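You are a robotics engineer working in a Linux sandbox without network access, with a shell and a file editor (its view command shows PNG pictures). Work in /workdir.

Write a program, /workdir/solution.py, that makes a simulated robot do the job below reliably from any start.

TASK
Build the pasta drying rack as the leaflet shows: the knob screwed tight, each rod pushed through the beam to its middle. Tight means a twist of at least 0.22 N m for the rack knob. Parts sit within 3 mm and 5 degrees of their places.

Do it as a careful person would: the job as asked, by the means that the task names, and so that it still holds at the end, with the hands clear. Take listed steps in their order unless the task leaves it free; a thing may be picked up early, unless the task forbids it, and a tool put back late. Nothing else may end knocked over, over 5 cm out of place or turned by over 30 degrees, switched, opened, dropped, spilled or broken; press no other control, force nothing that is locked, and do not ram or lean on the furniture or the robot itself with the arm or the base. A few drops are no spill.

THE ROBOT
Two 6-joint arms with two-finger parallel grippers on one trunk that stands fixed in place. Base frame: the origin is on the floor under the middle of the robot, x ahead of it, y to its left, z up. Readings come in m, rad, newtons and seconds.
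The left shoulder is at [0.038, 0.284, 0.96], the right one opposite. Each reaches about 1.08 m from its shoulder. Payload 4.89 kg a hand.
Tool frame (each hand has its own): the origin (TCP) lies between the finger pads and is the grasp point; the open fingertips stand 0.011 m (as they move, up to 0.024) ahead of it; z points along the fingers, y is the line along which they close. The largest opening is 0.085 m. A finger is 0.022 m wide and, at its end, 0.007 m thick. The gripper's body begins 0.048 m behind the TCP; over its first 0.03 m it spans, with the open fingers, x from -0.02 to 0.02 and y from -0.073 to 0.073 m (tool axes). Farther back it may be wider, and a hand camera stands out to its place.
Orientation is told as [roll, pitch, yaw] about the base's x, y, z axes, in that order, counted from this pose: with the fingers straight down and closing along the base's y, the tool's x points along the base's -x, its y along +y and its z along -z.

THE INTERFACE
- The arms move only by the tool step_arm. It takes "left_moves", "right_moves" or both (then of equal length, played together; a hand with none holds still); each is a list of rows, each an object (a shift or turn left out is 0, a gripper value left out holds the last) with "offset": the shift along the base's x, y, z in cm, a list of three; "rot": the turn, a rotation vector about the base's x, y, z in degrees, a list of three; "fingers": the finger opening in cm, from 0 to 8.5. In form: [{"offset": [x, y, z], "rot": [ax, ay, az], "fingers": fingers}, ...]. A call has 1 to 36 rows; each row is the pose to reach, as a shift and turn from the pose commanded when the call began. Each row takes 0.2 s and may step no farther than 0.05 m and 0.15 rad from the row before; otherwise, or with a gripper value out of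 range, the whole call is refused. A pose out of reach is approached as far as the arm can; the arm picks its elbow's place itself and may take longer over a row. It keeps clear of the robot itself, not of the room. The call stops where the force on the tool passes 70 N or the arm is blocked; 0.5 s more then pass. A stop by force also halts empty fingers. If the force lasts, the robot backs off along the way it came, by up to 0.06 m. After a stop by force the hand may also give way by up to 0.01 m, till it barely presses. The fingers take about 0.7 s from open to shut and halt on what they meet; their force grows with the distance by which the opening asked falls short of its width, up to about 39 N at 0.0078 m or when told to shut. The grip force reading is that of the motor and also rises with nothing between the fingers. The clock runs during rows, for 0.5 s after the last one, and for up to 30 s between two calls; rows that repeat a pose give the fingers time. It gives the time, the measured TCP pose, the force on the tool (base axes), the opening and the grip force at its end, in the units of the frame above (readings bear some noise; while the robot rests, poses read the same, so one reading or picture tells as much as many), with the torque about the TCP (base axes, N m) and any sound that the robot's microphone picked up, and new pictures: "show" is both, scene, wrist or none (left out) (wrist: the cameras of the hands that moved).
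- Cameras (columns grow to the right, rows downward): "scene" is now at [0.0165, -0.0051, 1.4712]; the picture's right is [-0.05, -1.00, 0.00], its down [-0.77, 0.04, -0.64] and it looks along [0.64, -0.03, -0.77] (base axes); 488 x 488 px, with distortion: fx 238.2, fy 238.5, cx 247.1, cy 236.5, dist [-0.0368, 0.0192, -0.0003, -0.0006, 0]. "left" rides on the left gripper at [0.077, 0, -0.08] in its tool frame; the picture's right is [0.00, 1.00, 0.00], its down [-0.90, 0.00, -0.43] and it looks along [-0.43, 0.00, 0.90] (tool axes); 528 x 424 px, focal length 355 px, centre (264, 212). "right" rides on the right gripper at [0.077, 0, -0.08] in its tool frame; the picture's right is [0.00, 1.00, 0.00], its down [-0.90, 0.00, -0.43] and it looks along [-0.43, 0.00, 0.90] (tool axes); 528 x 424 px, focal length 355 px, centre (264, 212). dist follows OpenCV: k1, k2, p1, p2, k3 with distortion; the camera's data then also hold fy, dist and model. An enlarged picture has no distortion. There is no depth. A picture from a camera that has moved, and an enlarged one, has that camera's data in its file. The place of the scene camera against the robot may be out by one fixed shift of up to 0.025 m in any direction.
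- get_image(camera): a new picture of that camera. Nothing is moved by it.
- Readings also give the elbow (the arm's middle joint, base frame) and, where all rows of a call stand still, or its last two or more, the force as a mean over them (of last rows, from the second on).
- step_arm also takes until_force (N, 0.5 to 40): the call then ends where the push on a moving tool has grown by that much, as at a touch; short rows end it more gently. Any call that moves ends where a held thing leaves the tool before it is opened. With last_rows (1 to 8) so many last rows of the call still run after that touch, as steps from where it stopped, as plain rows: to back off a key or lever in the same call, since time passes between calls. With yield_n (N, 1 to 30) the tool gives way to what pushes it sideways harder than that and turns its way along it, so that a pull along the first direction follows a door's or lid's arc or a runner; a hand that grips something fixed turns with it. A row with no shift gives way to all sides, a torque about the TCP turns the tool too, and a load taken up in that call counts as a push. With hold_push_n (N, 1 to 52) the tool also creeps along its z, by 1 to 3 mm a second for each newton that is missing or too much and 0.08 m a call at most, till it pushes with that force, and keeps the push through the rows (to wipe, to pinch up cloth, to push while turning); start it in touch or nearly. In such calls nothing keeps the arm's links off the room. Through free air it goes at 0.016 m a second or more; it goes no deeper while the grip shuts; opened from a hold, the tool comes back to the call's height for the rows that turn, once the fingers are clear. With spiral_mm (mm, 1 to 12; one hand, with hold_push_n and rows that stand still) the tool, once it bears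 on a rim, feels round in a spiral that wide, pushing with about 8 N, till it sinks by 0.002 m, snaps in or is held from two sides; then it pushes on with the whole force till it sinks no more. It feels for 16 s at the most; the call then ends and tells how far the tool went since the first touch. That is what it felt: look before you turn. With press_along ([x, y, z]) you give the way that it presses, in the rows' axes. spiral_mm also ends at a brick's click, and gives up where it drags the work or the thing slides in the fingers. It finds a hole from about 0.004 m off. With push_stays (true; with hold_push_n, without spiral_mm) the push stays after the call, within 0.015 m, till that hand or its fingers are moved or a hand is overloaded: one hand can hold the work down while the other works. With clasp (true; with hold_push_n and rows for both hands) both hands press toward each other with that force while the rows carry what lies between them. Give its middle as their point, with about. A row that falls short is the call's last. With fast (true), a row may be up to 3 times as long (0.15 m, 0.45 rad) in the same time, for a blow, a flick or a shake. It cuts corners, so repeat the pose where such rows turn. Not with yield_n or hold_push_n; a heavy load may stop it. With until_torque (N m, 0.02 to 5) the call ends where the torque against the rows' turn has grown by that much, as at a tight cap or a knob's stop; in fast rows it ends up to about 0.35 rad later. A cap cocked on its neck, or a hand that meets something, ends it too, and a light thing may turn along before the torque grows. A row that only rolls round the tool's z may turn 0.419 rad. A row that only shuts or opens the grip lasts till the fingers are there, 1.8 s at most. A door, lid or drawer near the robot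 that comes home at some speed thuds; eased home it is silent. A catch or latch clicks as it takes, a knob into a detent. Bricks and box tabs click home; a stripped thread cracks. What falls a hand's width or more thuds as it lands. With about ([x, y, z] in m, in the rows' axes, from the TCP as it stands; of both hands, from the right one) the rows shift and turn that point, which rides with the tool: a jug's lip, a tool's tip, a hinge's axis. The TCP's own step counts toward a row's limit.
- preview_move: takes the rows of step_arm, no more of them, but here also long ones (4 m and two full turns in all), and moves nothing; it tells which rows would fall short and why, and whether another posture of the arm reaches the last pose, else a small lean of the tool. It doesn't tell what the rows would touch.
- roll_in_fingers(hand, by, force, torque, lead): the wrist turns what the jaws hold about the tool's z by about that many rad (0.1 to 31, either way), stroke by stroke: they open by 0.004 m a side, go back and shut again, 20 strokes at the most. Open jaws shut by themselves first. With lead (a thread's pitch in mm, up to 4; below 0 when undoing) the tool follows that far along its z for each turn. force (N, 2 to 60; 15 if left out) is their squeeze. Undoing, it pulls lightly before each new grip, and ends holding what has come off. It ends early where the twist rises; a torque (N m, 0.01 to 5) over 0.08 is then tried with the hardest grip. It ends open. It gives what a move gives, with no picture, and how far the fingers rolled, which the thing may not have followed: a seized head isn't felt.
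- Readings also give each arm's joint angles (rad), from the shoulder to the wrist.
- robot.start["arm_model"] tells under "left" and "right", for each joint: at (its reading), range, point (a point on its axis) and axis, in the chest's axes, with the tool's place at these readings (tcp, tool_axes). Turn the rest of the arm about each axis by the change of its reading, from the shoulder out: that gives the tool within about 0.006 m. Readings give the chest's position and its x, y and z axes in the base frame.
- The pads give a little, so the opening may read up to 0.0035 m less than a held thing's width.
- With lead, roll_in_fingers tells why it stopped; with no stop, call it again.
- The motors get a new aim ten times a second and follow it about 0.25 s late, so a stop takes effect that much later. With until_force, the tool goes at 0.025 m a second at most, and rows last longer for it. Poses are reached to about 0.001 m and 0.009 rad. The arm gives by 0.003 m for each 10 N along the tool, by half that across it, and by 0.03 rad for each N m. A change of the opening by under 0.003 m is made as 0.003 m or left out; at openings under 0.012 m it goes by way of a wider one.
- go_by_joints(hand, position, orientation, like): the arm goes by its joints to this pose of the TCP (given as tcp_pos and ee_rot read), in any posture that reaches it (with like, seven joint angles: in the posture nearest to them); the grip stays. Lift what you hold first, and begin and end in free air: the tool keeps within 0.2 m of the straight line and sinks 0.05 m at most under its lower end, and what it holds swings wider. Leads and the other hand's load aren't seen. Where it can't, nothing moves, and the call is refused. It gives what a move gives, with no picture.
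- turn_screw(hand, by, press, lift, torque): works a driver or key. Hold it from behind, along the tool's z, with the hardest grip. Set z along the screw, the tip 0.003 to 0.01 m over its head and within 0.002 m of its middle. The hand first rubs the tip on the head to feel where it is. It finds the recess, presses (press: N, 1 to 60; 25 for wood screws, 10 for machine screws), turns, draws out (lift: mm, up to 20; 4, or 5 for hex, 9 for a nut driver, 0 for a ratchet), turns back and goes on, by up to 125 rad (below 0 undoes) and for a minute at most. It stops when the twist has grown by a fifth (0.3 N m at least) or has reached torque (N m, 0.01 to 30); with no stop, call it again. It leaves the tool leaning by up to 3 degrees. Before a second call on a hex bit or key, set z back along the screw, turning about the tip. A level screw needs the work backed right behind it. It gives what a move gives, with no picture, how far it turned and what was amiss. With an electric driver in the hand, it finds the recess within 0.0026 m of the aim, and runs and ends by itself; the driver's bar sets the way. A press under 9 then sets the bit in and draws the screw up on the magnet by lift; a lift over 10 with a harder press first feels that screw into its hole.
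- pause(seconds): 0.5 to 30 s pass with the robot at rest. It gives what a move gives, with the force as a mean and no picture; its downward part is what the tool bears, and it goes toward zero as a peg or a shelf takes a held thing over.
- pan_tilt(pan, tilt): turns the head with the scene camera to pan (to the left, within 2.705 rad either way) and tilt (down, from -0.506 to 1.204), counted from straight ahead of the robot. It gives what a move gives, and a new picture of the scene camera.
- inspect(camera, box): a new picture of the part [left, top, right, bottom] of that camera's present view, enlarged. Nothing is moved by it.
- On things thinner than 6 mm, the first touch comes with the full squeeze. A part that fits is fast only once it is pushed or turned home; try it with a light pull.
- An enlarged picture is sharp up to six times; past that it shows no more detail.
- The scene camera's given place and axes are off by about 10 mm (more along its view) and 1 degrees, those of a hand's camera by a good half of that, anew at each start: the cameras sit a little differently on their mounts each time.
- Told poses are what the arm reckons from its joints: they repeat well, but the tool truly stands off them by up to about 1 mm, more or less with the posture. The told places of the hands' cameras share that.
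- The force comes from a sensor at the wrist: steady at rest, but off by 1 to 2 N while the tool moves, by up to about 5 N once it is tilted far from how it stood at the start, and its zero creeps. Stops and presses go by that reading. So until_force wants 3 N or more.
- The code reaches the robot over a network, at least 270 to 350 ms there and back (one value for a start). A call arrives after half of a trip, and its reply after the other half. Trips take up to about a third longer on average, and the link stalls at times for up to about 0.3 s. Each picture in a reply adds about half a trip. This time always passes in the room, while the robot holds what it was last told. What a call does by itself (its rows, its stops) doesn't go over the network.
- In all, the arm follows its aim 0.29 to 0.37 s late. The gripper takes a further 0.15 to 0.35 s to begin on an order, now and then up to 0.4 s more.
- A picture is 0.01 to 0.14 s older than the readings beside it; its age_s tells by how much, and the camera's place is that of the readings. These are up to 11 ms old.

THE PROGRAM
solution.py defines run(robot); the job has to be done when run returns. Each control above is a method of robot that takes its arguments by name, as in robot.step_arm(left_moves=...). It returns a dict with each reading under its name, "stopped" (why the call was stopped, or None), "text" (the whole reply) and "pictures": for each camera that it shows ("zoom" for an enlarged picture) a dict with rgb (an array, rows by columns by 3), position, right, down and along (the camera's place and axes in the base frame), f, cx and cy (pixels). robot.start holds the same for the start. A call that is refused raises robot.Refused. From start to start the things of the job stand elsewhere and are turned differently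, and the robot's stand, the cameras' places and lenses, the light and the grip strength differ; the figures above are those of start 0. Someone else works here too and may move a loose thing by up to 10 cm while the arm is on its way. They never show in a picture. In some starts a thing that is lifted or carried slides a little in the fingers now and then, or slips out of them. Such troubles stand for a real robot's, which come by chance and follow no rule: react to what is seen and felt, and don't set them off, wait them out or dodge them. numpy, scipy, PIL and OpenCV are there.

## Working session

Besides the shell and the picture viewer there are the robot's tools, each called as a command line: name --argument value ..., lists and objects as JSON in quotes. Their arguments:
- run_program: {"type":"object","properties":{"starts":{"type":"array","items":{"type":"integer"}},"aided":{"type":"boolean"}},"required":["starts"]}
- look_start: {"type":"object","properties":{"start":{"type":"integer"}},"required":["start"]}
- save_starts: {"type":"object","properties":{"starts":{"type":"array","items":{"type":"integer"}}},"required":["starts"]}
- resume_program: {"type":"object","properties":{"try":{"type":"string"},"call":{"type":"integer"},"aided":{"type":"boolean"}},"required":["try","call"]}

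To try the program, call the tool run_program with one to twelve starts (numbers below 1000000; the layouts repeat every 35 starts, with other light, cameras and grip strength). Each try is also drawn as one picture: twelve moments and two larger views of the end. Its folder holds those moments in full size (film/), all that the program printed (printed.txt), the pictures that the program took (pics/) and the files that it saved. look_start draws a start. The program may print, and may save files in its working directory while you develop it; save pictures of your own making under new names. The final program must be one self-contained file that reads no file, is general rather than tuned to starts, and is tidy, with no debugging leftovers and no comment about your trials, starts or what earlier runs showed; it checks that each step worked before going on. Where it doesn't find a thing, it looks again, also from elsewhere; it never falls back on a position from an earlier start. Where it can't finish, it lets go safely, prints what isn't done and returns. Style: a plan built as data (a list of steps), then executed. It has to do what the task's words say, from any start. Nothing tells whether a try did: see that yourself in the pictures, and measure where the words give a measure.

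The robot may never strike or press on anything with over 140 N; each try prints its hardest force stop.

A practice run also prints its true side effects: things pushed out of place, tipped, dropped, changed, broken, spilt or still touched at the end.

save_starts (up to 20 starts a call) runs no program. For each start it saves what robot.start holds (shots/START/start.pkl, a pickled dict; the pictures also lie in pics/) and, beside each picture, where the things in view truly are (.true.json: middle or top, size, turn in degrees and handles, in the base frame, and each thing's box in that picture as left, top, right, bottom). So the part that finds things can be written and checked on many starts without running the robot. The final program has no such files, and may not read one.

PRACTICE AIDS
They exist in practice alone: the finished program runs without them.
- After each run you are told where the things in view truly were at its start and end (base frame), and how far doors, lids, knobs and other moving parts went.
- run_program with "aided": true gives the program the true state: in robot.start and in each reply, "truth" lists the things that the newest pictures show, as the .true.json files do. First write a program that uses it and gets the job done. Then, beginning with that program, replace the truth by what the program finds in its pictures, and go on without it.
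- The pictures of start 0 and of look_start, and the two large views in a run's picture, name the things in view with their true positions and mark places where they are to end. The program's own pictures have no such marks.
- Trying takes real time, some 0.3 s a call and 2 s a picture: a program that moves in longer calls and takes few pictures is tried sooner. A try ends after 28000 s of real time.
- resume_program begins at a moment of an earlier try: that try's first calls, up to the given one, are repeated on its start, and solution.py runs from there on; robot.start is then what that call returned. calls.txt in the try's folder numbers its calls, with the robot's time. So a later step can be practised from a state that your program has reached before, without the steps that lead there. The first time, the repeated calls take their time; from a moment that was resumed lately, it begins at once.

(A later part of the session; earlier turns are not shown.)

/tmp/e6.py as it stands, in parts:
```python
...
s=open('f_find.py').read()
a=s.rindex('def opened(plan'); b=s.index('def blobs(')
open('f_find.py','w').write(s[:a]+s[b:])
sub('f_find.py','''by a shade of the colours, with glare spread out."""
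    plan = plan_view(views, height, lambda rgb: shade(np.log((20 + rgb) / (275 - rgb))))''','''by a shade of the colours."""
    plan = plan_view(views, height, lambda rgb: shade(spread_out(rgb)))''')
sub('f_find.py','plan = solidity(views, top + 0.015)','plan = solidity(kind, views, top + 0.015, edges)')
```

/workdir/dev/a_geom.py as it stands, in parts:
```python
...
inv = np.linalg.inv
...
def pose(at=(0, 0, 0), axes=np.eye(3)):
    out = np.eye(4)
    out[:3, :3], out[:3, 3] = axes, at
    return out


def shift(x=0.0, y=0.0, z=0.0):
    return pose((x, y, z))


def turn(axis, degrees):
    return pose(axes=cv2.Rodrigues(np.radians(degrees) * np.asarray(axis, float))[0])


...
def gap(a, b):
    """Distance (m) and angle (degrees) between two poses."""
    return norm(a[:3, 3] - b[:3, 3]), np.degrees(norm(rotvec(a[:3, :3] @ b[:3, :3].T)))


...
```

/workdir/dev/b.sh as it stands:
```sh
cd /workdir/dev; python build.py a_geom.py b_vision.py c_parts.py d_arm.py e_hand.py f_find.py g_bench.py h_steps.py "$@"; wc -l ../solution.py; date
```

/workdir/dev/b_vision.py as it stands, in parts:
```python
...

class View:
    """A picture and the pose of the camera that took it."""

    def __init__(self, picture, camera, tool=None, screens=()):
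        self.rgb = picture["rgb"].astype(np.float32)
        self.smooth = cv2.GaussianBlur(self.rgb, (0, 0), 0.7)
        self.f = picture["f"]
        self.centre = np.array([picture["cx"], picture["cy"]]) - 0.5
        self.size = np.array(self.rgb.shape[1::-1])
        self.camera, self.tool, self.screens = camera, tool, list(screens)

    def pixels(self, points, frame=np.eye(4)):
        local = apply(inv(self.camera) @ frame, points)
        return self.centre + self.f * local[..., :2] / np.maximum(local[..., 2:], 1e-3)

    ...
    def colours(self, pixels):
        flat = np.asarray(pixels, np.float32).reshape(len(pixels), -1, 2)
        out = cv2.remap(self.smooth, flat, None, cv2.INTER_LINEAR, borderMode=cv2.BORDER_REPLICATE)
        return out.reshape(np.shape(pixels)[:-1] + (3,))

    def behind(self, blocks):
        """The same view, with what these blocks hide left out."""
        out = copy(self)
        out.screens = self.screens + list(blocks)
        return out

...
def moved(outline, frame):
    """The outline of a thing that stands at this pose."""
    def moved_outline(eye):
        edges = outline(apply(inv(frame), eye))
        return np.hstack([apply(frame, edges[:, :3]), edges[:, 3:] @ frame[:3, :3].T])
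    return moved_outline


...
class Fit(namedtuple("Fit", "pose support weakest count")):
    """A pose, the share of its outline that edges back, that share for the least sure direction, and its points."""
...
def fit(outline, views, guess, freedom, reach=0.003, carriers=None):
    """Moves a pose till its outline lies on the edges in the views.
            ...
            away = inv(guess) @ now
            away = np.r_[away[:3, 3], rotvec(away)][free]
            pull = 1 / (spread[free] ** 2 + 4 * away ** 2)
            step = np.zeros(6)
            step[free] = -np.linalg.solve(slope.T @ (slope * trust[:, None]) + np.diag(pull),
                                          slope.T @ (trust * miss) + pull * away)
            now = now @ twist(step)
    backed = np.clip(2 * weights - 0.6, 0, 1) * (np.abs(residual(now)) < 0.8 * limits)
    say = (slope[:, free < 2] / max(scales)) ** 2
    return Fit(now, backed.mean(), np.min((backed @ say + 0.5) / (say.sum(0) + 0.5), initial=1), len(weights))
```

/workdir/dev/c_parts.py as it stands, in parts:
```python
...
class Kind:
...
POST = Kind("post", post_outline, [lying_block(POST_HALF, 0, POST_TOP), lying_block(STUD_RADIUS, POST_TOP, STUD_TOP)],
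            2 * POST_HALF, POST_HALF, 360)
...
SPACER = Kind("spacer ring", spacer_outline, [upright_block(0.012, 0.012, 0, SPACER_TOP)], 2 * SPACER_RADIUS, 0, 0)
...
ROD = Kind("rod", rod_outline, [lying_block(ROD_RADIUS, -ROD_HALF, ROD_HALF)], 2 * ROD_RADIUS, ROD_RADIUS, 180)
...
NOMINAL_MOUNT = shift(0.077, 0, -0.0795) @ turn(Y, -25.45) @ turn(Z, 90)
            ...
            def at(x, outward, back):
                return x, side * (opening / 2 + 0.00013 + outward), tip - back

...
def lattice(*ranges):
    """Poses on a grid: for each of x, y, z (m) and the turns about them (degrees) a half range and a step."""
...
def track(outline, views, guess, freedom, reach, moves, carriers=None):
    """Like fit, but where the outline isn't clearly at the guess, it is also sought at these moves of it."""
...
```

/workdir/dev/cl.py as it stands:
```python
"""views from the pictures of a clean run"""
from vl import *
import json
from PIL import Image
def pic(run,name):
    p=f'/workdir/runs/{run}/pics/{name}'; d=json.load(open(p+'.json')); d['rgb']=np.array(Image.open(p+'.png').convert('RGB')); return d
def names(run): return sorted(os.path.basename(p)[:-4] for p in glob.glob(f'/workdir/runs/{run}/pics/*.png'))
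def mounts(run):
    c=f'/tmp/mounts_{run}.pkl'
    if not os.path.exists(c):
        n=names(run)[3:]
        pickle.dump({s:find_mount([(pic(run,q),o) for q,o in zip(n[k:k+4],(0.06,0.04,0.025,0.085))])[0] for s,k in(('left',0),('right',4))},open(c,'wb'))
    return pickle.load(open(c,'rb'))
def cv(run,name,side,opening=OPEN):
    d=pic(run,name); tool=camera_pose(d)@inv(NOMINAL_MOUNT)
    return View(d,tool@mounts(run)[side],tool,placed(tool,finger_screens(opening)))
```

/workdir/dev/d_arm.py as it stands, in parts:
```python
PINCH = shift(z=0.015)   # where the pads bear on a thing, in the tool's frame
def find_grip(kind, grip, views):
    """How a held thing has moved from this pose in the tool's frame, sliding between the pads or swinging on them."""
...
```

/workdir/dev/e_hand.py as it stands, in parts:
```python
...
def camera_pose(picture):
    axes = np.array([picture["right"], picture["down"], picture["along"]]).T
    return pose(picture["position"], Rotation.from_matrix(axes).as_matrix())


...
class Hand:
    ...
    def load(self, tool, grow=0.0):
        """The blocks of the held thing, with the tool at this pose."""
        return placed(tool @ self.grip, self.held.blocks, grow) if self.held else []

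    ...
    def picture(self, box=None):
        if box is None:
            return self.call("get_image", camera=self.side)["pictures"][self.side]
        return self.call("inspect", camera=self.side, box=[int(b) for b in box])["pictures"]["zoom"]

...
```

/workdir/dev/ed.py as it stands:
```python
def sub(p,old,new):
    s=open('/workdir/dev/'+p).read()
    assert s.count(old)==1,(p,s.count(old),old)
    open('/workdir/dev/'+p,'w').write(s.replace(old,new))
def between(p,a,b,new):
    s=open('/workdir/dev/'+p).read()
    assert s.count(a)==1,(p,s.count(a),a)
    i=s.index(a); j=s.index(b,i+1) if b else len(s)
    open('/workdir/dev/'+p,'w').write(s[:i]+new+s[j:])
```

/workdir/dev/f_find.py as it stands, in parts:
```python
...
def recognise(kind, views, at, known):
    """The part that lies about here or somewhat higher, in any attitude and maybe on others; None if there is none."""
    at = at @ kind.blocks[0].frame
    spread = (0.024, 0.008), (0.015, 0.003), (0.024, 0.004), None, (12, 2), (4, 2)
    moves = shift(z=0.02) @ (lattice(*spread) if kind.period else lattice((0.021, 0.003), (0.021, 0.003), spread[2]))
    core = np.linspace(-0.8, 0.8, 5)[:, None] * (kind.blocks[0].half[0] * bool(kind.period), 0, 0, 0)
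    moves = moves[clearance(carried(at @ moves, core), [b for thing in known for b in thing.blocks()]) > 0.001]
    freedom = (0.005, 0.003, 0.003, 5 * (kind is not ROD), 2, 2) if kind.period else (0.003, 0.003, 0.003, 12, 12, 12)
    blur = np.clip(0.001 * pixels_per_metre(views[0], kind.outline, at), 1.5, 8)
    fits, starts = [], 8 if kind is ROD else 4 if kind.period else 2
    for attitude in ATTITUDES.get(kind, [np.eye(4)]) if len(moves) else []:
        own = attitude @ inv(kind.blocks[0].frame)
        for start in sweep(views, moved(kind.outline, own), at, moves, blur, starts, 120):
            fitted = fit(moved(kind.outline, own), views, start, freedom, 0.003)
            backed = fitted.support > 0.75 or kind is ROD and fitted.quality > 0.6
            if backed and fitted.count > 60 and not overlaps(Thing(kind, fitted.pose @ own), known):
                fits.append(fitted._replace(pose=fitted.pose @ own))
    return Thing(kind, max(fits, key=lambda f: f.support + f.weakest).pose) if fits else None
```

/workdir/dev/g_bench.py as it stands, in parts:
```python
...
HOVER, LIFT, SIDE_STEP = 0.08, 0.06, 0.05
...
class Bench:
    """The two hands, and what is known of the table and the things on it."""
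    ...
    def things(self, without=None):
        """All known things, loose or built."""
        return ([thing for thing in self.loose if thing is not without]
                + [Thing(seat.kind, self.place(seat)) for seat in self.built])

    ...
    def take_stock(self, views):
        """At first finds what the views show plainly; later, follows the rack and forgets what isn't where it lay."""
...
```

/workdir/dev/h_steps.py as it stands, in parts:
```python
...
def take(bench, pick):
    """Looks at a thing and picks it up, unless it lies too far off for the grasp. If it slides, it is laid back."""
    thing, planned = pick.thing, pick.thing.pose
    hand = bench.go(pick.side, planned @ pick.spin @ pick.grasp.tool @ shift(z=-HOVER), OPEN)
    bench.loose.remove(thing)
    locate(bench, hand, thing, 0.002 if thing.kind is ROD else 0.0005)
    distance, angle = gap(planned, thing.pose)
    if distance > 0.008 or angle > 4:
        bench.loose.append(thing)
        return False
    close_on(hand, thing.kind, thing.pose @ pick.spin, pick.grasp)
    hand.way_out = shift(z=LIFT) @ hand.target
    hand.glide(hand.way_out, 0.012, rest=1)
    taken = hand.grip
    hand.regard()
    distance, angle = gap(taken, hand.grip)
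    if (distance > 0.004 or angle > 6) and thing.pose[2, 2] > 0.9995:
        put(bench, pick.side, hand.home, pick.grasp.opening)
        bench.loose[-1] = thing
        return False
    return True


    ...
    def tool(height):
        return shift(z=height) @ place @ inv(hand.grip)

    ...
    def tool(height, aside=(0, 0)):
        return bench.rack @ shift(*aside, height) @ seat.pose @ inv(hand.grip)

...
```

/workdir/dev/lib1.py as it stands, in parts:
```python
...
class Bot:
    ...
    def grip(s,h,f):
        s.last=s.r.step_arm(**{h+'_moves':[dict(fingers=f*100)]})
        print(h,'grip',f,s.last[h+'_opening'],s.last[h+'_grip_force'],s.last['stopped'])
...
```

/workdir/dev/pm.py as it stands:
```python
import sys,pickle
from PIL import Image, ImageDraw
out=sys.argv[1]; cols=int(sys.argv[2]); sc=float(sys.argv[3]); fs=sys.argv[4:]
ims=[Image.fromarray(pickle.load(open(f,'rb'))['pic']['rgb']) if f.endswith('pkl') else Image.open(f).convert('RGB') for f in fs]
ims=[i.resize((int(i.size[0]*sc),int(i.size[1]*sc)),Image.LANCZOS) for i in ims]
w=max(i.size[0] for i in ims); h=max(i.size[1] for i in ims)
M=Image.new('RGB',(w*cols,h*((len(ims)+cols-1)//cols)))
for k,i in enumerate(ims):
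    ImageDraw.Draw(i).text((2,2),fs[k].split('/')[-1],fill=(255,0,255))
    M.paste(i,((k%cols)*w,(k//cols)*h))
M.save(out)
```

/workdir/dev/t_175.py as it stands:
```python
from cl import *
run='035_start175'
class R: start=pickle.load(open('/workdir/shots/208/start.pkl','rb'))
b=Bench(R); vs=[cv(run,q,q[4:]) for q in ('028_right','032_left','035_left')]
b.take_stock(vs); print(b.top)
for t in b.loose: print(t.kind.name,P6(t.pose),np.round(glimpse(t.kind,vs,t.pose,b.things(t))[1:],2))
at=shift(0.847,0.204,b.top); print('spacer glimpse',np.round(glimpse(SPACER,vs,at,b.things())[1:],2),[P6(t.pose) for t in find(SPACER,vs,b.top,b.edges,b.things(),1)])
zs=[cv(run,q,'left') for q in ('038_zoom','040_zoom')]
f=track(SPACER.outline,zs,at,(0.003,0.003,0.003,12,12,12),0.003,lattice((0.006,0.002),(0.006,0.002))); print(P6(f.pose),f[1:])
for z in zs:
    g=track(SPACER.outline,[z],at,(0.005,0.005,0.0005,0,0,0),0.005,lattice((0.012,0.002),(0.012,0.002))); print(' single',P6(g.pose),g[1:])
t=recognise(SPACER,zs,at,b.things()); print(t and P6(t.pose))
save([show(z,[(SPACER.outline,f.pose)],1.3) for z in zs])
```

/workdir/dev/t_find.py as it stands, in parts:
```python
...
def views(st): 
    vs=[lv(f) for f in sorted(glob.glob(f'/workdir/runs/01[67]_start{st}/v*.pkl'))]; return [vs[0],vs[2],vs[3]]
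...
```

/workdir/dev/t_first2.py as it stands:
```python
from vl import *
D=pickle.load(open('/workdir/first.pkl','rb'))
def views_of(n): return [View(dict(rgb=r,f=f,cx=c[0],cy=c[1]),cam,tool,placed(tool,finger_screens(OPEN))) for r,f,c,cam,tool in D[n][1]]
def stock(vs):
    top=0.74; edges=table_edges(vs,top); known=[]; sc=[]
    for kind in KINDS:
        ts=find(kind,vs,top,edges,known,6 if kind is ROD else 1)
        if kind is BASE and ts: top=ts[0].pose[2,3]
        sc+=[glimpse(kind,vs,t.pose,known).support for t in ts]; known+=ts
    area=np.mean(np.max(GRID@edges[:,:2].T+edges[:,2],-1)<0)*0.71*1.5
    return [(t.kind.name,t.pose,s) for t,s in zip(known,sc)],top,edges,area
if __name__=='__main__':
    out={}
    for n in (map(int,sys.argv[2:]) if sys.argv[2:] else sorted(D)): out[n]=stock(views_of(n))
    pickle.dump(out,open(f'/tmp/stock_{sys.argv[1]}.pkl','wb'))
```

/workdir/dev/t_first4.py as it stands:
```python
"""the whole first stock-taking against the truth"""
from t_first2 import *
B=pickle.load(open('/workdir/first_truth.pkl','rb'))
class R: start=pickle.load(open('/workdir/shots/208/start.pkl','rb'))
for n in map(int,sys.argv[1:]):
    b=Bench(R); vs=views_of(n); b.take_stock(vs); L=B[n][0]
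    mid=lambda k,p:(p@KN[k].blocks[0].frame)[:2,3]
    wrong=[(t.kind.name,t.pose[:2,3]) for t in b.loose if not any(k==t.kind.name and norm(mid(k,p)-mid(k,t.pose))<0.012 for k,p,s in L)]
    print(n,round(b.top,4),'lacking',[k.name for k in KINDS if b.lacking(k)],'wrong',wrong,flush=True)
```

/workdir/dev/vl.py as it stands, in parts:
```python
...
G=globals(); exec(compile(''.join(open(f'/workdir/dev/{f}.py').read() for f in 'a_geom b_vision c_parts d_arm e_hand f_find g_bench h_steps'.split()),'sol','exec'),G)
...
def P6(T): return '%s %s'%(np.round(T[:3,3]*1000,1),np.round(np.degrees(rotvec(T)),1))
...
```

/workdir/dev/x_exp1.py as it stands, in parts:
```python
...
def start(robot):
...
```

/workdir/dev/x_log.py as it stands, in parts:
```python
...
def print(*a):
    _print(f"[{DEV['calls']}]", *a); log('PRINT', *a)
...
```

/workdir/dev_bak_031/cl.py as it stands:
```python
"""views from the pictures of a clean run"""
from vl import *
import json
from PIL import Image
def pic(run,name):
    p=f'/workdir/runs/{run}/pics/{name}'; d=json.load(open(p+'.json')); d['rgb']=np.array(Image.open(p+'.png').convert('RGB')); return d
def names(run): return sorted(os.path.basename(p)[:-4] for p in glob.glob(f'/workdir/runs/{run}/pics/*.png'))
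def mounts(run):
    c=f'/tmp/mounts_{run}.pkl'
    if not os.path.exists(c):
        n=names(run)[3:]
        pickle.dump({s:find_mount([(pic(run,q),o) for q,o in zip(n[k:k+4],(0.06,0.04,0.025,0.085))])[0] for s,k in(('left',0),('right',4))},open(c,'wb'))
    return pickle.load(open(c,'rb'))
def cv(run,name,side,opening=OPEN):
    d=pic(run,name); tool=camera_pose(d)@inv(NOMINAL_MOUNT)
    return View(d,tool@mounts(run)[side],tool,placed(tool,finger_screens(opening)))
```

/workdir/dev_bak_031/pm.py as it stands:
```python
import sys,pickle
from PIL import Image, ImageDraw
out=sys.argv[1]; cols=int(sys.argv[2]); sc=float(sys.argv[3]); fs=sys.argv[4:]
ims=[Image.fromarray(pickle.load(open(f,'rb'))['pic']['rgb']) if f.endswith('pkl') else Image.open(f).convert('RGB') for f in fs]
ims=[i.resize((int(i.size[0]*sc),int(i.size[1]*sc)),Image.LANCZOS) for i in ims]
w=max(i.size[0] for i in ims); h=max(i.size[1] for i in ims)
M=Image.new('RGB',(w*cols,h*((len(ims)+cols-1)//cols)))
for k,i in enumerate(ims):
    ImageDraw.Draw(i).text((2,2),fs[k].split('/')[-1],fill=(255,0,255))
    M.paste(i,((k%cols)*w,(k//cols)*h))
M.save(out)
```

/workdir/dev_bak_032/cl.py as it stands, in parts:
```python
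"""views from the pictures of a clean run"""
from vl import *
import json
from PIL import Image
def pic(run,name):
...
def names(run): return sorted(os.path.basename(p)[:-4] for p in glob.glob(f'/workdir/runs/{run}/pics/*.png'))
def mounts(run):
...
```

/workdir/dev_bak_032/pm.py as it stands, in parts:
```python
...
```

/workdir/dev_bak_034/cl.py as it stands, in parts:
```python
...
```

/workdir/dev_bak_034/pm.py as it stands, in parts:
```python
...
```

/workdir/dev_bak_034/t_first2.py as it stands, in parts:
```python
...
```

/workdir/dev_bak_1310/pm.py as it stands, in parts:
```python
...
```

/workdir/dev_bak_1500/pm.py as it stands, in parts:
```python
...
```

View /workdir/pics/m.png

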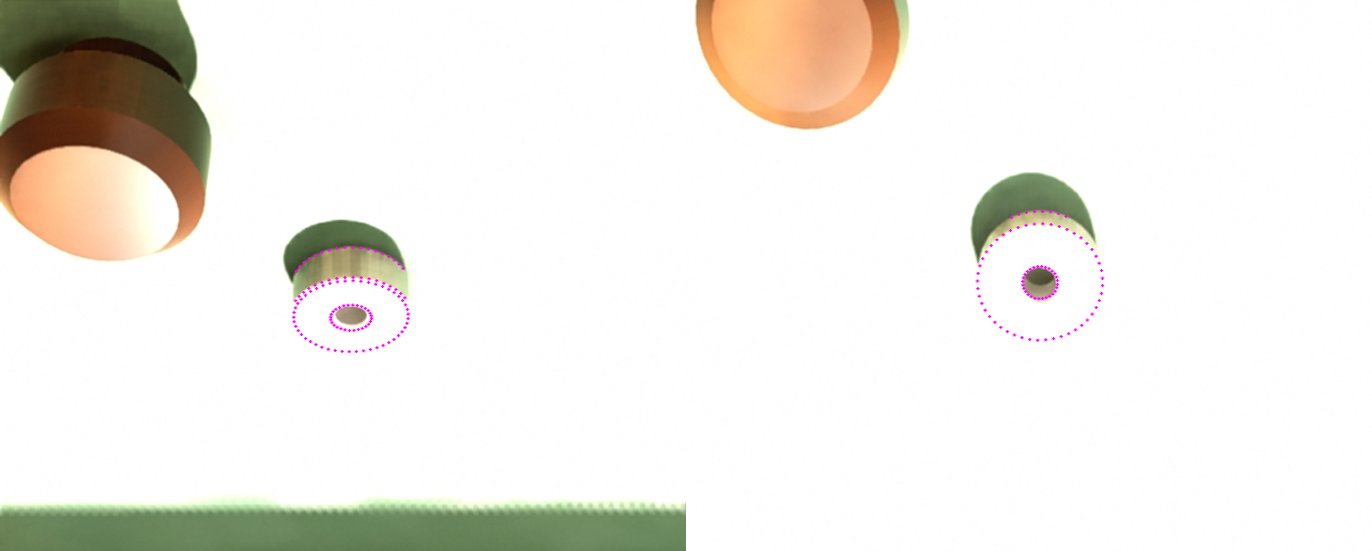

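```bash
cd /workdir/dev; export OMP_NUM_THREADS=1 OPENBLAS_NUM_THREADS=1; for n in 178 180 184; do echo $n; ls ../runs/035_start$n/pics | grep png | sed -n 12,48p | tr '\n' ' '; echo; done; cat ../runs/035_start184/printed.txt | head; python - <<'EOF'
from cl import *
for n in (178,180,184):
    run=f'035_start{n}'; print(n)
    for q in names(run)[11:(42 if n==184 else 26)]:
        d=pic(run,q); t=camera_pose(d)@inv(NOMINAL_MOUNT); print('  ',q,t[:3,3],'z',t[:3,2].round(2),'y',t[:3,1].round(2))
EOF
```

```text
178
028_right.png 032_left.png 035_left.png 041_right.png 048_left.png 057_right.png 061_left.png 064_left.png 067_zoom.png 069_zoom.png 072_zoom.png 078_zoom.png 080_zoom.png 087_left.png 093_left.png 096_left.png 105_right.png 111_right.png 113_right.png 119_right.png 125_left.png 131_zoom.png 135_zoom.png 137_left.png 138_zoom.png 146_left.png 151_left.png 154_left.png 156_zoom.png 158_zoom.png 160_left.png 167_left.png 171_zoom.png 177_zoom.png 179_zoom.png 181_zoom.png 183_zoom.png 
180
028_right.png 032_left.png 035_left.png 041_right.png 047_left.png 055_right.png 059_left.png 062_left.png 068_zoom.png 070_zoom.png 077_zoom.png 083_zoom.png 085_zoom.png 093_left.png 098_left.png 101_left.png 110_right.png 116_right.png 119_right.png 124_right.png 129_left.png 135_left.png 138_left.png 140_left.png 141_zoom.png 153_left.png 158_left.png 161_left.png 163_zoom.png 165_zoom.png 167_left.png 170_left.png 176_zoom.png 182_zoom.png 185_zoom.png 187_zoom.png 189_zoom.png 
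184
028_right.png 032_left.png 035_left.png 038_left.png 040_left.png 047_left.png 049_left.png 057_left.png 060_left.png 066_left.png 068_left.png 076_left.png 082_left.png 084_left.png 092_left.png 098_left.png 100_left.png 107_left.png 113_left.png 115_left.png 122_left.png 128_left.png 130_left.png 137_left.png 143_left.png 145_left.png 155_right.png 158_left.png 160_left.png 163_left.png 168_left.png 170_left.png 177_left.png 183_left.png 185_left.png 191_left.png 193_left.png 
clear the site: it doesn't come right
The rack is built.
178
   028_right [ 0.76 -0.33  1.14] z [-0.  0. -1.] y [0. 1. 0.]
   032_left [0.761 0.331 1.14 ] z [-0. -0. -1.] y [ 0.  1. -0.]
   035_left [0.72 0.03 1.14] z [-0.  0. -1.] y [-0.  1.  0.]
   041_right [ 0.819 -0.023  0.86 ] z [ 0. -0. -1.] y [ 0.09  1.   -0.  ]
   048_left [0.892 0.129 0.847] z [-0.  0. -1.] y [-0.19  0.98  0.  ]
   057_right [ 0.759 -0.33   1.14 ] z [-0.  0. -1.] y [0. 1. 0.]
   061_left [0.76 0.33 1.14] z [-0.  0. -1.] y [0. 1. 0.]
   064_left [0.72  0.03  1.141] z [-0. -0. -1.] y [ 0.  1. -0.]
   067_zoom [0.786 0.116 0.855] z [ 0.39  0.32 -0.86] y [-0.64  0.77 -0.  ]
   069_zoom [0.775 0.176 0.855] z [ 0.47 -0.17 -0.87] y [0.34 0.94 0.  ]
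   072_zoom [0.794 0.215 0.849] z [ 0. -0. -1.] y [ 0.  1. -0.]
   078_zoom [0.794 0.215 0.829] z [-0.01 -0.   -1.  ] y [-0.  1. -0.]
   080_zoom [0.71  0.3   0.819] z [-0.01 -0.   -1.  ] y [-0.  1. -0.]
   087_left [0.835 0.155 0.846] z [-0. -0. -1.] y [-0.16  0.99 -0.  ]
   093_left [0.834 0.154 0.829] z [-0. -0. -1.] y [-0.17  0.99 -0.  ]
180
   028_right [ 0.76  -0.331  1.14 ] z [-0. -0. -1.] y [ 0.  1. -0.]
   032_left [0.76  0.332 1.14 ] z [-0.  0. -1.] y [-0.  1.  0.]
   035_left [0.72 0.03 1.14] z [-0.  0. -1.] y [0.01 1.   0.  ]
   041_right [ 0.874 -0.058  0.856] z [ 0.25 -0.02 -0.97] y [0.1 1.  0. ]
   047_left [0.838 0.102 0.846] z [-0.  0. -1.] y [-0.  1.  0.]
   055_right [ 0.76  -0.33   1.139] z [ 0. -0. -1.] y [ 0.  1. -0.]
   059_left [0.76 0.33 1.14] z [ 0. -0. -1.] y [-0.  1. -0.]
   062_left [0.72 0.03 1.14] z [-0.01 -0.   -1.  ] y [ 0.01  1.   -0.  ]
   068_zoom [0.694 0.069 0.855] z [ 0.47  0.17 -0.87] y [-0.34  0.94  0.  ]
   070_zoom [0.695 0.11  0.856] z [ 0.47 -0.17 -0.86] y [ 0.34  0.94 -0.01]
   077_zoom [ 0.721 -0.017  0.849] z [ 0. -0. -1.] y [ 0.5   0.87 -0.  ]
   083_zoom [ 0.722 -0.018  0.829] z [-0.  0. -1.] y [ 0.5   0.87 -0.  ]
   085_zoom [0.741 0.33  0.82 ] z [ 0. -0. -1.] y [ 0.  1. -0.]
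   093_left [0.755 0.088 0.847] z [ 0.  0. -1.] y [-0.01  1.    0.  ]
   098_left [0.755 0.089 0.826] z [-0.  0. -1.] y [-0.01  1.    0.  ]
184
   028_right [ 0.759 -0.33   1.14 ] z [ 0. -0. -1.] y [-0.  1. -0.]
   032_left [0.761 0.33  1.14 ] z [ 0.  0. -1.] y [0. 1. 0.]
   035_left [0.719 0.03  1.14 ] z [ 0.  0. -1.] y [0. 1. 0.]
   038_left [ 0.777 -0.048  0.86 ] z [-0. -0. -1.] y [ 0.33  0.94 -0.  ]
   040_left [0.835 0.162 0.85 ] z [-0. -0. -1.] y [ 0.01  1.   -0.  ]
   047_left [0.836 0.162 0.832] z [-0. -0. -1.] y [ 0.01  1.   -0.  ]
   049_left [0.83  0.24  0.822] z [-0.    0.01 -1.  ] y [0.26 0.97 0.01]
   057_left [0.811 0.109 0.845] z [-0. -0. -1.] y [ 0.05  1.   -0.  ]
   060_left [0.819 0.109 0.842] z [-0.  0. -1.] y [0.06 1.   0.  ]
   066_left [0.819 0.108 0.822] z [-0. -0. -1.] y [ 0.05  1.   -0.  ]
   068_left [0.819 0.108 0.81 ] z [-0. -0. -1.] y [ 0.05  1.   -0.  ]
   076_left [0.819 0.108 0.842] z [ 0.    0.01 -1.  ] y [0.06 1.   0.01]
   082_left [0.817 0.109 0.822] z [ 0. -0. -1.] y [ 0.05  1.   -0.  ]
   084_left [0.817 0.109 0.81 ] z [ 0.  0. -1.] y [0.05 1.   0.  ]
   092_left [0.818 0.11  0.841] z [-0.  0. -1.] y [0.05 1.   0.  ]
   098_left [0.819 0.109 0.822] z [-0. -0. -1.] y [ 0.05  1.   -0.  ]
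   100_left [0.819 0.109 0.809] z [ 0.01 -0.01 -1.  ] y [ 0.05  1.   -0.01]
   107_left [0.819 0.109 0.841] z [ 0.  0. -1.] y [0.05 1.   0.  ]
   113_left [0.818 0.11  0.823] z [-0. -0. -1.] y [ 0.05  1.   -0.  ]
   115_left [0.818 0.109 0.811] z [-0. -0. -1.] y [ 0.05  1.   -0.  ]
   122_left [0.818 0.109 0.842] z [-0.  0. -1.] y [0.05 1.   0.  ]
   128_left [0.817 0.11  0.822] z [-0.  0. -1.] y [0.05 1.   0.  ]
   130_left [0.811 0.11  0.811] z [ 0.01  0.   -1.  ] y [0.05 1.   0.  ]
   137_left [0.817 0.11  0.842] z [ 0.  0. -1.] y [0.05 1.   0.  ]
   143_left [0.813 0.11  0.822] z [ 0. -0. -1.] y [ 0.05  1.   -0.  ]
   145_left [0.813 0.11  0.81 ] z [ 0.01 -0.   -1.  ] y [ 0.05  1.   -0.  ]
   155_right [ 0.76  -0.329  1.14 ] z [-0. -0. -1.] y [-0.  1. -0.]
   158_left [0.759 0.33  1.14 ] z [-0. -0. -1.] y [-0.  1. -0.]
   160_left [0.72 0.03 1.14] z [-0. -0. -1.] y [ 0.  1. -0.]
   163_left [0.812 0.11  0.843] z [ 0.01 -0.   -1.  ] y [ 0.05  1.   -0.  ]
   168_left [0.812 0.11  0.823] z [-0. -0. -1.] y [ 0.05  1.   -0.  ]
```

```bash
cd /workdir/dev; export OMP_NUM_THREADS=1 OPENBLAS_NUM_THREADS=1; R=../runs/035_start; python pm.py /workdir/pics/m.png 3 0.95 ${R}184/pics/060_left.png ${R}184/pics/066_left.png ${R}184/pics/168_left.png ${R}178/pics/048_left.png ${R}178/pics/035_left.png ${R}178/pics/064_left.png ${R}180/pics/047_left.png ${R}180/pics/035_left.png ${R}180/pics/062_left.png; grep -n "def find_grip" -A28 *.py | grep -v "^t_\|^x_" | cut -d- -f3- | head -40
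```

```text
d_arm.py:6:def find_grip(kind, grip, views):
    """How a held thing has moved from this pose in the tool's frame, sliding between the pads or swinging on them."""
    def sought(swing):
        return track(moved(kind.outline, grip), views, PINCH @ turn(Y, swing) @ inv(PINCH),
                     (0.002, 0.0003, 0.002, 0.3, 2, 0.3), 0.002, slides, [view.tool for view in views])

    def merit(fitted):
        return fitted.quality * min(1, fitted.count / max(1, first.count)) ** 0.5 - 0.1 * (fitted is not first)

    slides = lattice((0.012, 0.0015), None, (0.012, 0.0015), None, (12, 1.5), (2, 2) if kind is ROD else None)
    best = first = sought(0)
    for swing in (18, -18, 36, -36, 54, -54, 72, -72, 90, -90):
        if best.quality > 0.8:
            break
        other = sought(swing)
        if other.count > 30:
            best = max(best, other, key=merit)
    return best


# ---------------------------------------------------------------- the arms

def spun(vectors, axis, angles):
    """Vectors turned about an axis, each by its angle."""
    cos, sin = np.cos(angles)[..., None], np.sin(angles)[..., None]
    return vectors * cos + np.cross(axis, vectors) * sin + axis * (vectors @ axis)[..., None] * (1 - cos)


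def angle_about(axis, a, b):
```

View /workdir/pics/m.png

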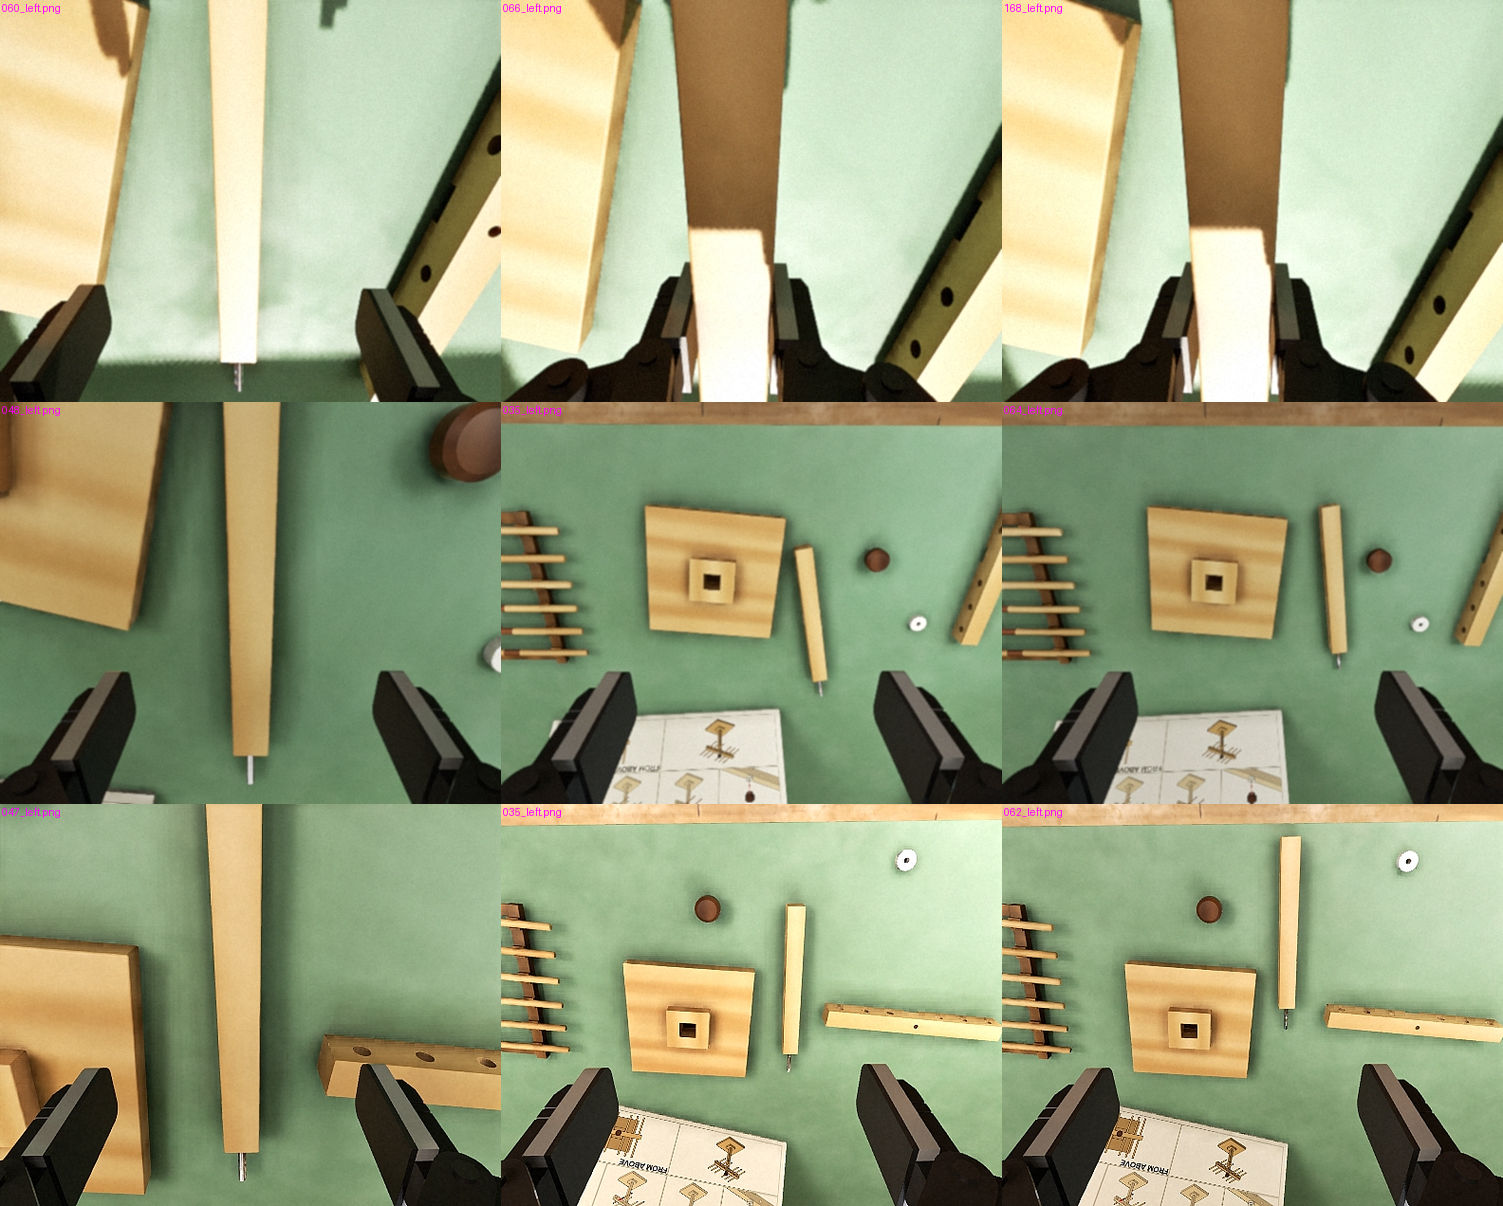

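```bash
cd /workdir/dev; export OMP_NUM_THREADS=1 OPENBLAS_NUM_THREADS=1; cat > t_184.py <<'EOF'
from cl import *
run='035_start184'; top=0.739
for look,held in (('060_left','066_left'),('076_left','082_left'),('107_left','113_left'),('163_left','168_left')):
    v=cv(run,look,'left'); at=pose((v.tool[0,3],v.tool[1,3],top+0.012))@turn(Z,-3)@shift(x=-0.12)
    f=track(POST.outline,[v],at,(0.005,0.005,0.0005,0,0,2),0.005,lattice((0.012,0.002),(0.012,0.002),None,None,None,(4,1)))
    h=cv(run,held,'left',0.022); grip=inv(shift(z=-LIFT)@h.tool)@f.pose; grip[1,3]=0
    first=fit(moved(POST.outline,grip),[h],PINCH@inv(PINCH),(0.002,0.0003,0.002,0.3,2,0.3),0.002,[h.tool])
    g=find_grip(POST,grip,[h]); print(look,np.round(f[1:],2),'first',P6(first.pose),np.round(first[1:],2),'best',P6(g.pose),np.round(g[1:],2),np.round(gap(grip,g.pose@grip),4),'burnt',(h.smooth.min(2)>250).mean().round(3))
EOF
python t_184.py
cat > t_burnt.py <<'EOF'
from t_first2 import *
print([(n,s) for n in sorted(D) for s in [np.round([(v.smooth.min(2)>250).mean() for v in views_of(n)],2)] if s.max()>0.02])
from cl import cv
print([(q,(cv('035_start175',q,'left').smooth.min(2)>250).mean().round(2)) for q in ('032_left','035_left','038_zoom','040_zoom','043_zoom','050_zoom')])
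EOF
python t_burnt.py
```

```text
060_left [  0.86   0.91 302.  ] first [-0.  -0.3 -1.1] [ 0.   0.9 -0. ] [ 0.9   0.91 83.  ] best [-0.  -0.3 -1.1] [ 0.   0.9 -0. ] [ 0.9   0.91 83.  ] [0.003 0.908] burnt 0.01
076_left [  0.84   0.9  302.  ] first [-0.  -0.2 -1.3] [ 0.   0.8 -0. ] [ 0.9  0.9 84. ] best [-0.  -0.2 -1.3] [ 0.   0.8 -0. ] [ 0.9  0.9 84. ] [0.003 0.78 ] burnt 0.017
107_left [  0.85   0.9  302.  ] first [-0.  -0.2 -1.5] [ 0.   1.1 -0. ] [ 0.92  0.93 83.  ] best [-0.  -0.2 -1.5] [ 0.   1.1 -0. ] [ 0.92  0.93 83.  ] [0.004 1.132] burnt 0.003
163_left [  0.89   0.93 302.  ] first [-0.  -0.3 -0.8] [0.  0.8 0. ] [ 0.89  0.9  83.  ] best [-0.  -0.3 -0.8] [0.  0.8 0. ] [ 0.89  0.9  83.  ] [0.003 0.834] burnt 0.012
[(25, array([0.  , 0.01, 0.03]))]
[('032_left', np.float64(0.26)), ('035_left', np.float64(0.15)), ('038_zoom', np.float64(0.75)), ('040_zoom', np.float64(0.92)), ('043_zoom', np.float64(0.49)), ('050_zoom', np.float64(0.0))]
```

```bash
cd /workdir/dev; export OMP_NUM_THREADS=1 OPENBLAS_NUM_THREADS=1; cat > /tmp/e3.py <<'EOF'
import sys; sys.path.insert(0,'/workdir/dev')
from ed import *
sub('b_vision.py','''class View:
''','''BURNT = 250   # the brightness above which the camera tells no shades apart


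class View:
''')
sub('b_vision.py','''        self.f = picture["f"]
''','''        self.glare = np.clip(5 * np.mean(self.smooth.min(2) > BURNT) - 0.25, 0, 0.75)
        self.f = picture["f"]
''')
sub('b_vision.py','''    def behind(self, blocks):
''','''    def clarity(self, pixels):
        """How much the lack of an edge tells at these pixels: little in the white of a picture full of glare."""
        return 1 - self.glare * (self.colours(pixels).min(-1) > BURNT) if len(pixels) else np.ones(0)

    def behind(self, blocks):
''')
sub('b_vision.py','''    say = (slope[:, free < 2] / max(scales)) ** 2
    return Fit(now, backed.mean(), np.min((backed @ say + 0.5) / (say.sum(0) + 0.5), initial=1), len(weights))
''','''    clear = np.concatenate([v.clarity(v.pixels(m.points, c @ now)) for v, m, c in zip(views, found, carriers)])
    clear, say = np.maximum(clear, backed), (slope[:, free < 2] / max(scales)) ** 2
    weakest = np.min((backed @ say + 0.5) / (clear @ say + 0.5), initial=1)
    return Fit(now, backed.sum() / clear.sum(), weakest, len(weights))
''')
sub('h_steps.py','    distance, angle = gap(taken, hand.grip)\n','    distance, angle = gap(inv(taken), inv(hand.grip))\n')
EOF
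python /tmp/e3.py; python lint.py; python t_175.py; python t_first4.py 25 214 0
```

```text
unused run
unused arg base_outline eye
unused arg rest_outline eye
lines 2182 >120: 0 >130: 0
0.7400304679172832
base [757.8 -91.8 740. ] [ 0.   0.  69.7] [  0.84   0.85 300.  ]
rod rest [ 927.6 -391.7  740. ] [ 0.   0.  64.4] [  0.82   0.8  280.  ]
beam [700.3 267.3 740. ] [  0.   0. 105.] [  0.92   0.79 272.  ]
post [698.6  79.3 752. ] [ 0.   0.  -1.6] [  0.86   0.85 500.  ]
rod [ 877.9 -367.5  757. ] [ 0.   0.  64.4] [  0.99   0.99 182.  ]
rod [ 914.3 -384.7  757. ] [ 0.   0.  64.3] [  0.99   0.98 180.  ]
rod [ 950.1 -402.1  757. ] [ 0.   0.  64.3] [  0.98   0.97 182.  ]
rod [ 986.2 -419.7  757. ] [ 0.   0.  64.3] [  0.96   0.93 182.  ]
rod [1022.5 -436.9  757. ] [ 0.   0.  64.3] [  0.95   0.93 181.  ]
rod [ 841.3 -350.   757. ] [ 0.   0.  64.4] [  0.98   0.97 180.  ]
knob [792.4 165.1 740. ] [0. 0. 0.] [  0.85   0.84 115.  ]
spacer glimpse [ 0.61  0.56 91.  ] ['[843.1 204.3 740. ] [0. 0. 0.]']
[846.8 203.8 739.2] [-1.   0.2 -2.1] (np.float64(0.6734804549307193), np.float64(0.6138877127939727), 197)
 single [845.7 204.  740.1] [0. 0. 0.] (np.float64(0.5970149253731343), np.float64(0.5031035542536536), 112)
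 single [846.5 203.9 740. ] [0. 0. 0.] (np.float64(0.758893280632411), np.float64(0.6820917353597659), 85)
None
25 0.7379 lacking ['beam'] wrong []
214 0.7388 lacking [] wrong []
0 0.7387 lacking [] wrong []
```

```bash
cd /workdir/dev; export OMP_NUM_THREADS=1 OPENBLAS_NUM_THREADS=1; cat > t_175b.py <<'EOF'
from cl import *
run='035_start175'
class R: start=pickle.load(open('/workdir/shots/208/start.pkl','rb'))
b=Bench(R); vs=[cv(run,q,q[4:]) for q in ('028_right','032_left','035_left')]
b.take_stock(vs)
zs=[q for q in names(run)[14:] if 'zoom' in q][:36]
_fit=fit; log=[]
def spy(*a,**k):
    f=_fit(*a,**k); log.append(f); return f
G['fit']=spy
for p,q in zip(zs[::2],zs[1::2]):
    side='left'; views=[cv(run,n,side) for n in (p,q)]
    t=views[0].tool; s=(b.top+0.005-t[2,3])/t[2,2]; at=pose((*(t[:2,3]+s*t[:2,2]),b.top)); log.clear()
    r=recognise(SPACER,views,at,b.things())
    good=sorted((f for f in log if f.count>60),key=lambda f:-f.support)[:3]
    print(p,at[:2,3],'glare',[round(float(v.glare),2) for v in views],r and P6(r.pose),[(round(float(f.support),2),round(float(f.weakest),2),f.count) for f in good],flush=True)
EOF
timeout 400 python t_175b.py
```

```text
038_zoom [0.843 0.204] glare [0.75, 0.75] None [(0.66, 0.58, 197), (0.48, 0.43, 167), (0.46, 0.44, 163)]
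043_zoom [0.663 0.419] glare [0.75, 0.75] None [(0.78, 0.76, 112), (0.41, 0.4, 169), (0.36, 0.29, 113)]
050_zoom [ 0.755 -0.114] glare [0.0, 0.0] None [(0.44, 0.25, 114), (0.39, 0.37, 112), (0.35, 0.3, 169)]
057_zoom [ 0.71  -0.004] glare [0.75, 0.75] None [(0.3, 0.12, 112), (0.29, 0.21, 169), (0.23, 0.22, 168)]
062_zoom [ 0.648 -0.036] glare [0.75, 0.75] None [(0.29, 0.12, 112), (0.27, 0.05, 168), (0.27, 0.23, 225)]
067_zoom [ 0.731 -0.013] glare [0.75, 0.75] None [(0.29, 0.28, 114), (0.26, 0.22, 168), (0.24, 0.19, 168)]
072_zoom [0.715 0.109] glare [0.75, 0.75] None [(0.33, 0.3, 169), (0.31, 0.3, 169), (0.3, 0.25, 169)]
077_zoom [ 0.753 -0.021] glare [0.75, 0.75] None [(0.27, 0.22, 169), (0.27, 0.25, 226), (0.25, 0.24, 225)]
094_zoom [0.65  0.417] glare [0.75, 0.75] None [(0.34, 0.19, 168), (0.33, 0.31, 112), (0.32, 0.25, 169)]
100_zoom [ 0.735 -0.099] glare [0.0, 0.0] None [(0.37, 0.37, 161), (0.37, 0.27, 169), (0.36, 0.32, 170)]
106_zoom [0.738 0.107] glare [0.75, 0.75] None [(0.54, 0.07, 96), (0.29, 0.17, 169), (0.28, 0.27, 182)]
120_zoom [0.659 0.42 ] glare [0.75, 0.75] None [(0.27, 0.2, 169), (0.26, 0.25, 169), (0.26, 0.25, 204)]
125_zoom [ 0.648 -0.036] glare [0.75, 0.75] None [(0.28, 0.13, 166), (0.27, 0.06, 168), (0.27, 0.1, 114)]
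129_zoom [ 0.708 -0.004] glare [0.75, 0.75] None [(0.32, 0.14, 113), (0.27, 0.21, 169), (0.26, 0.11, 171)]
134_zoom [0.713 0.108] glare [0.75, 0.75] None [(0.33, 0.19, 167), (0.31, 0.25, 168), (0.3, 0.27, 169)]
139_zoom [0.674 0.423] glare [0.75, 0.75] None [(0.5, 0.47, 112), (0.34, 0.34, 169), (0.33, 0.25, 169)]
145_zoom [ 0.753 -0.114] glare [0.0, 0.0] None [(0.38, 0.34, 169), (0.38, 0.37, 223), (0.38, 0.35, 169)]
151_zoom [ 0.723 -0.008] glare [0.75, 0.75] None [(0.43, 0.21, 112), (0.4, 0.23, 169), (0.4, 0.3, 168)]
```

```bash
cd /workdir/dev; export OMP_NUM_THREADS=1 OPENBLAS_NUM_THREADS=1; cat > /tmp/e4.py <<'EOF'
import sys; sys.path.insert(0,'/workdir/dev')
from ed import *
sub('f_find.py','''    fits, starts = [], 8 if kind is ROD else 4 if kind.period else 2
''','''    fits, starts = [], 8 if kind is ROD else 4 if kind.period else 2
    enough = 0.75 - 0.2 * min(view.glare for view in views)
''')
sub('f_find.py','backed = fitted.support > 0.75 or','backed = fitted.support > enough or')
EOF
python /tmp/e4.py; python lint.py; python t_175.py | tail -1; sh b.sh; python dry.py 0 | cut -c1-160
```

```text
unused run
unused arg base_outline eye
unused arg rest_outline eye
lines 2182 >120: 0 >130: 0
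None
2192 ../solution.py
0 t830 pics90 cpu9 elbow0.51 site (0.76 0.06 -45) beam:l0>(0.83 0.30 0) post:l0>(0.97 0.39 165) knob:l0>(0.92 0.21 0) base:l0>(0.76 0.06 -45) r32 r33 r32 r33 r3
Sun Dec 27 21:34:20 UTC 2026
```

```bash
cd /workdir/dev; export OMP_NUM_THREADS=1 OPENBLAS_NUM_THREADS=1; cat > t_175c.py <<'EOF'
from cl import *
run='035_start175'
class R: start=pickle.load(open('/workdir/shots/208/start.pkl','rb'))
b=Bench(R); vs=[cv(run,q,q[4:]) for q in ('028_right','032_left','035_left')]
b.take_stock(vs)
_fit=fit; log=[]
def spy(*a,**k):
    f=_fit(*a,**k); log.append((f,a[2])); return f
G['fit']=spy
views=[cv(run,n,'left') for n in ('038_zoom','040_zoom')]
for x,y in ((0.8431,0.2043),(0.847,0.204),(0.845,0.202),(0.842,0.206),(0.850,0.2),(0.8445,0.2055)):
    log.clear(); r=recognise(SPACER,views,shift(x,y,b.top),b.things())
    print(x,y,r and P6(r.pose),[(P6(s),P6(f.pose),round(float(f.support),2)) for f,s in log[:2]],flush=True)
EOF
python t_175c.py
```

```text
0.8431 0.2043 [846.8 203.8 739.2] [-1.1  0.2 -2.1] [('[837.1 204.3 744.5] [0. 0. 0.]', '[837.3 202.9 744.5] [-4.7 -0.4  0.1]', 0.36), ('[846.1 204.3 744.5] [0. 0. 0.]', '[846.8 203.9 743.7] [-1.1  0.2 -2.1]', 0.67)]
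0.847 0.204 None [('[841.  204.  740.5] [0. 0. 0.]', '[837.2 202.9 744.8] [-5.3 -1.1  0.2]', 0.39), ('[844.  204.  744.5] [0. 0. 0.]', '[843.3 204.1 747. ] [-0.3 -1.1  1.9]', 0.55)]
0.845 0.202 [846.8 203.8 739.2] [ -0.7   1.  101.4] [('[836.  202.  744.5] [0. 0. 0.]', '[836.7 202.7 745.5] [-4.9 -2.2 -0.4]', 0.39), ('[845.  205.  744.5] [0. 0. 0.]', '[846.8 203.9 743.7] [-1.   0.3  2.2]', 0.65)]
0.842 0.206 [846.8 203.8 739.2] [-1.1  0.2  2.2] [('[836.  203.  744.5] [0. 0. 0.]', '[836.8 202.8 745.3] [-5.3 -1.8  1.2]', 0.41), ('[845.  203.  744.5] [0. 0. 0.]', '[846.8 203.9 743.7] [-1.1  0.2  2.2]', 0.66)]
0.85 0.2 None [('[838.  203.  744.5] [0. 0. 0.]', '[836.8 202.7 745.4] [-4.8 -2.1  0.5]', 0.41), ('[838.  203.  740.5] [0. 0. 0.]', '[837.4 202.9 744.4] [-4.6 -0.3 -0.3]', 0.41)]
0.8445 0.2055 [846.8 203.8 739.2] [ -0.5   1.2 114.1] [('[838.5 202.5 740.5] [0. 0. 0.]', '[837.  202.8 745.1] [-5.3 -1.7  0. ]', 0.42), ('[841.5 202.5 740.5] [0. 0. 0.]', '[837.4 202.9 744.3] [-4.6 -0.1 -0.1]', 0.38)]
```

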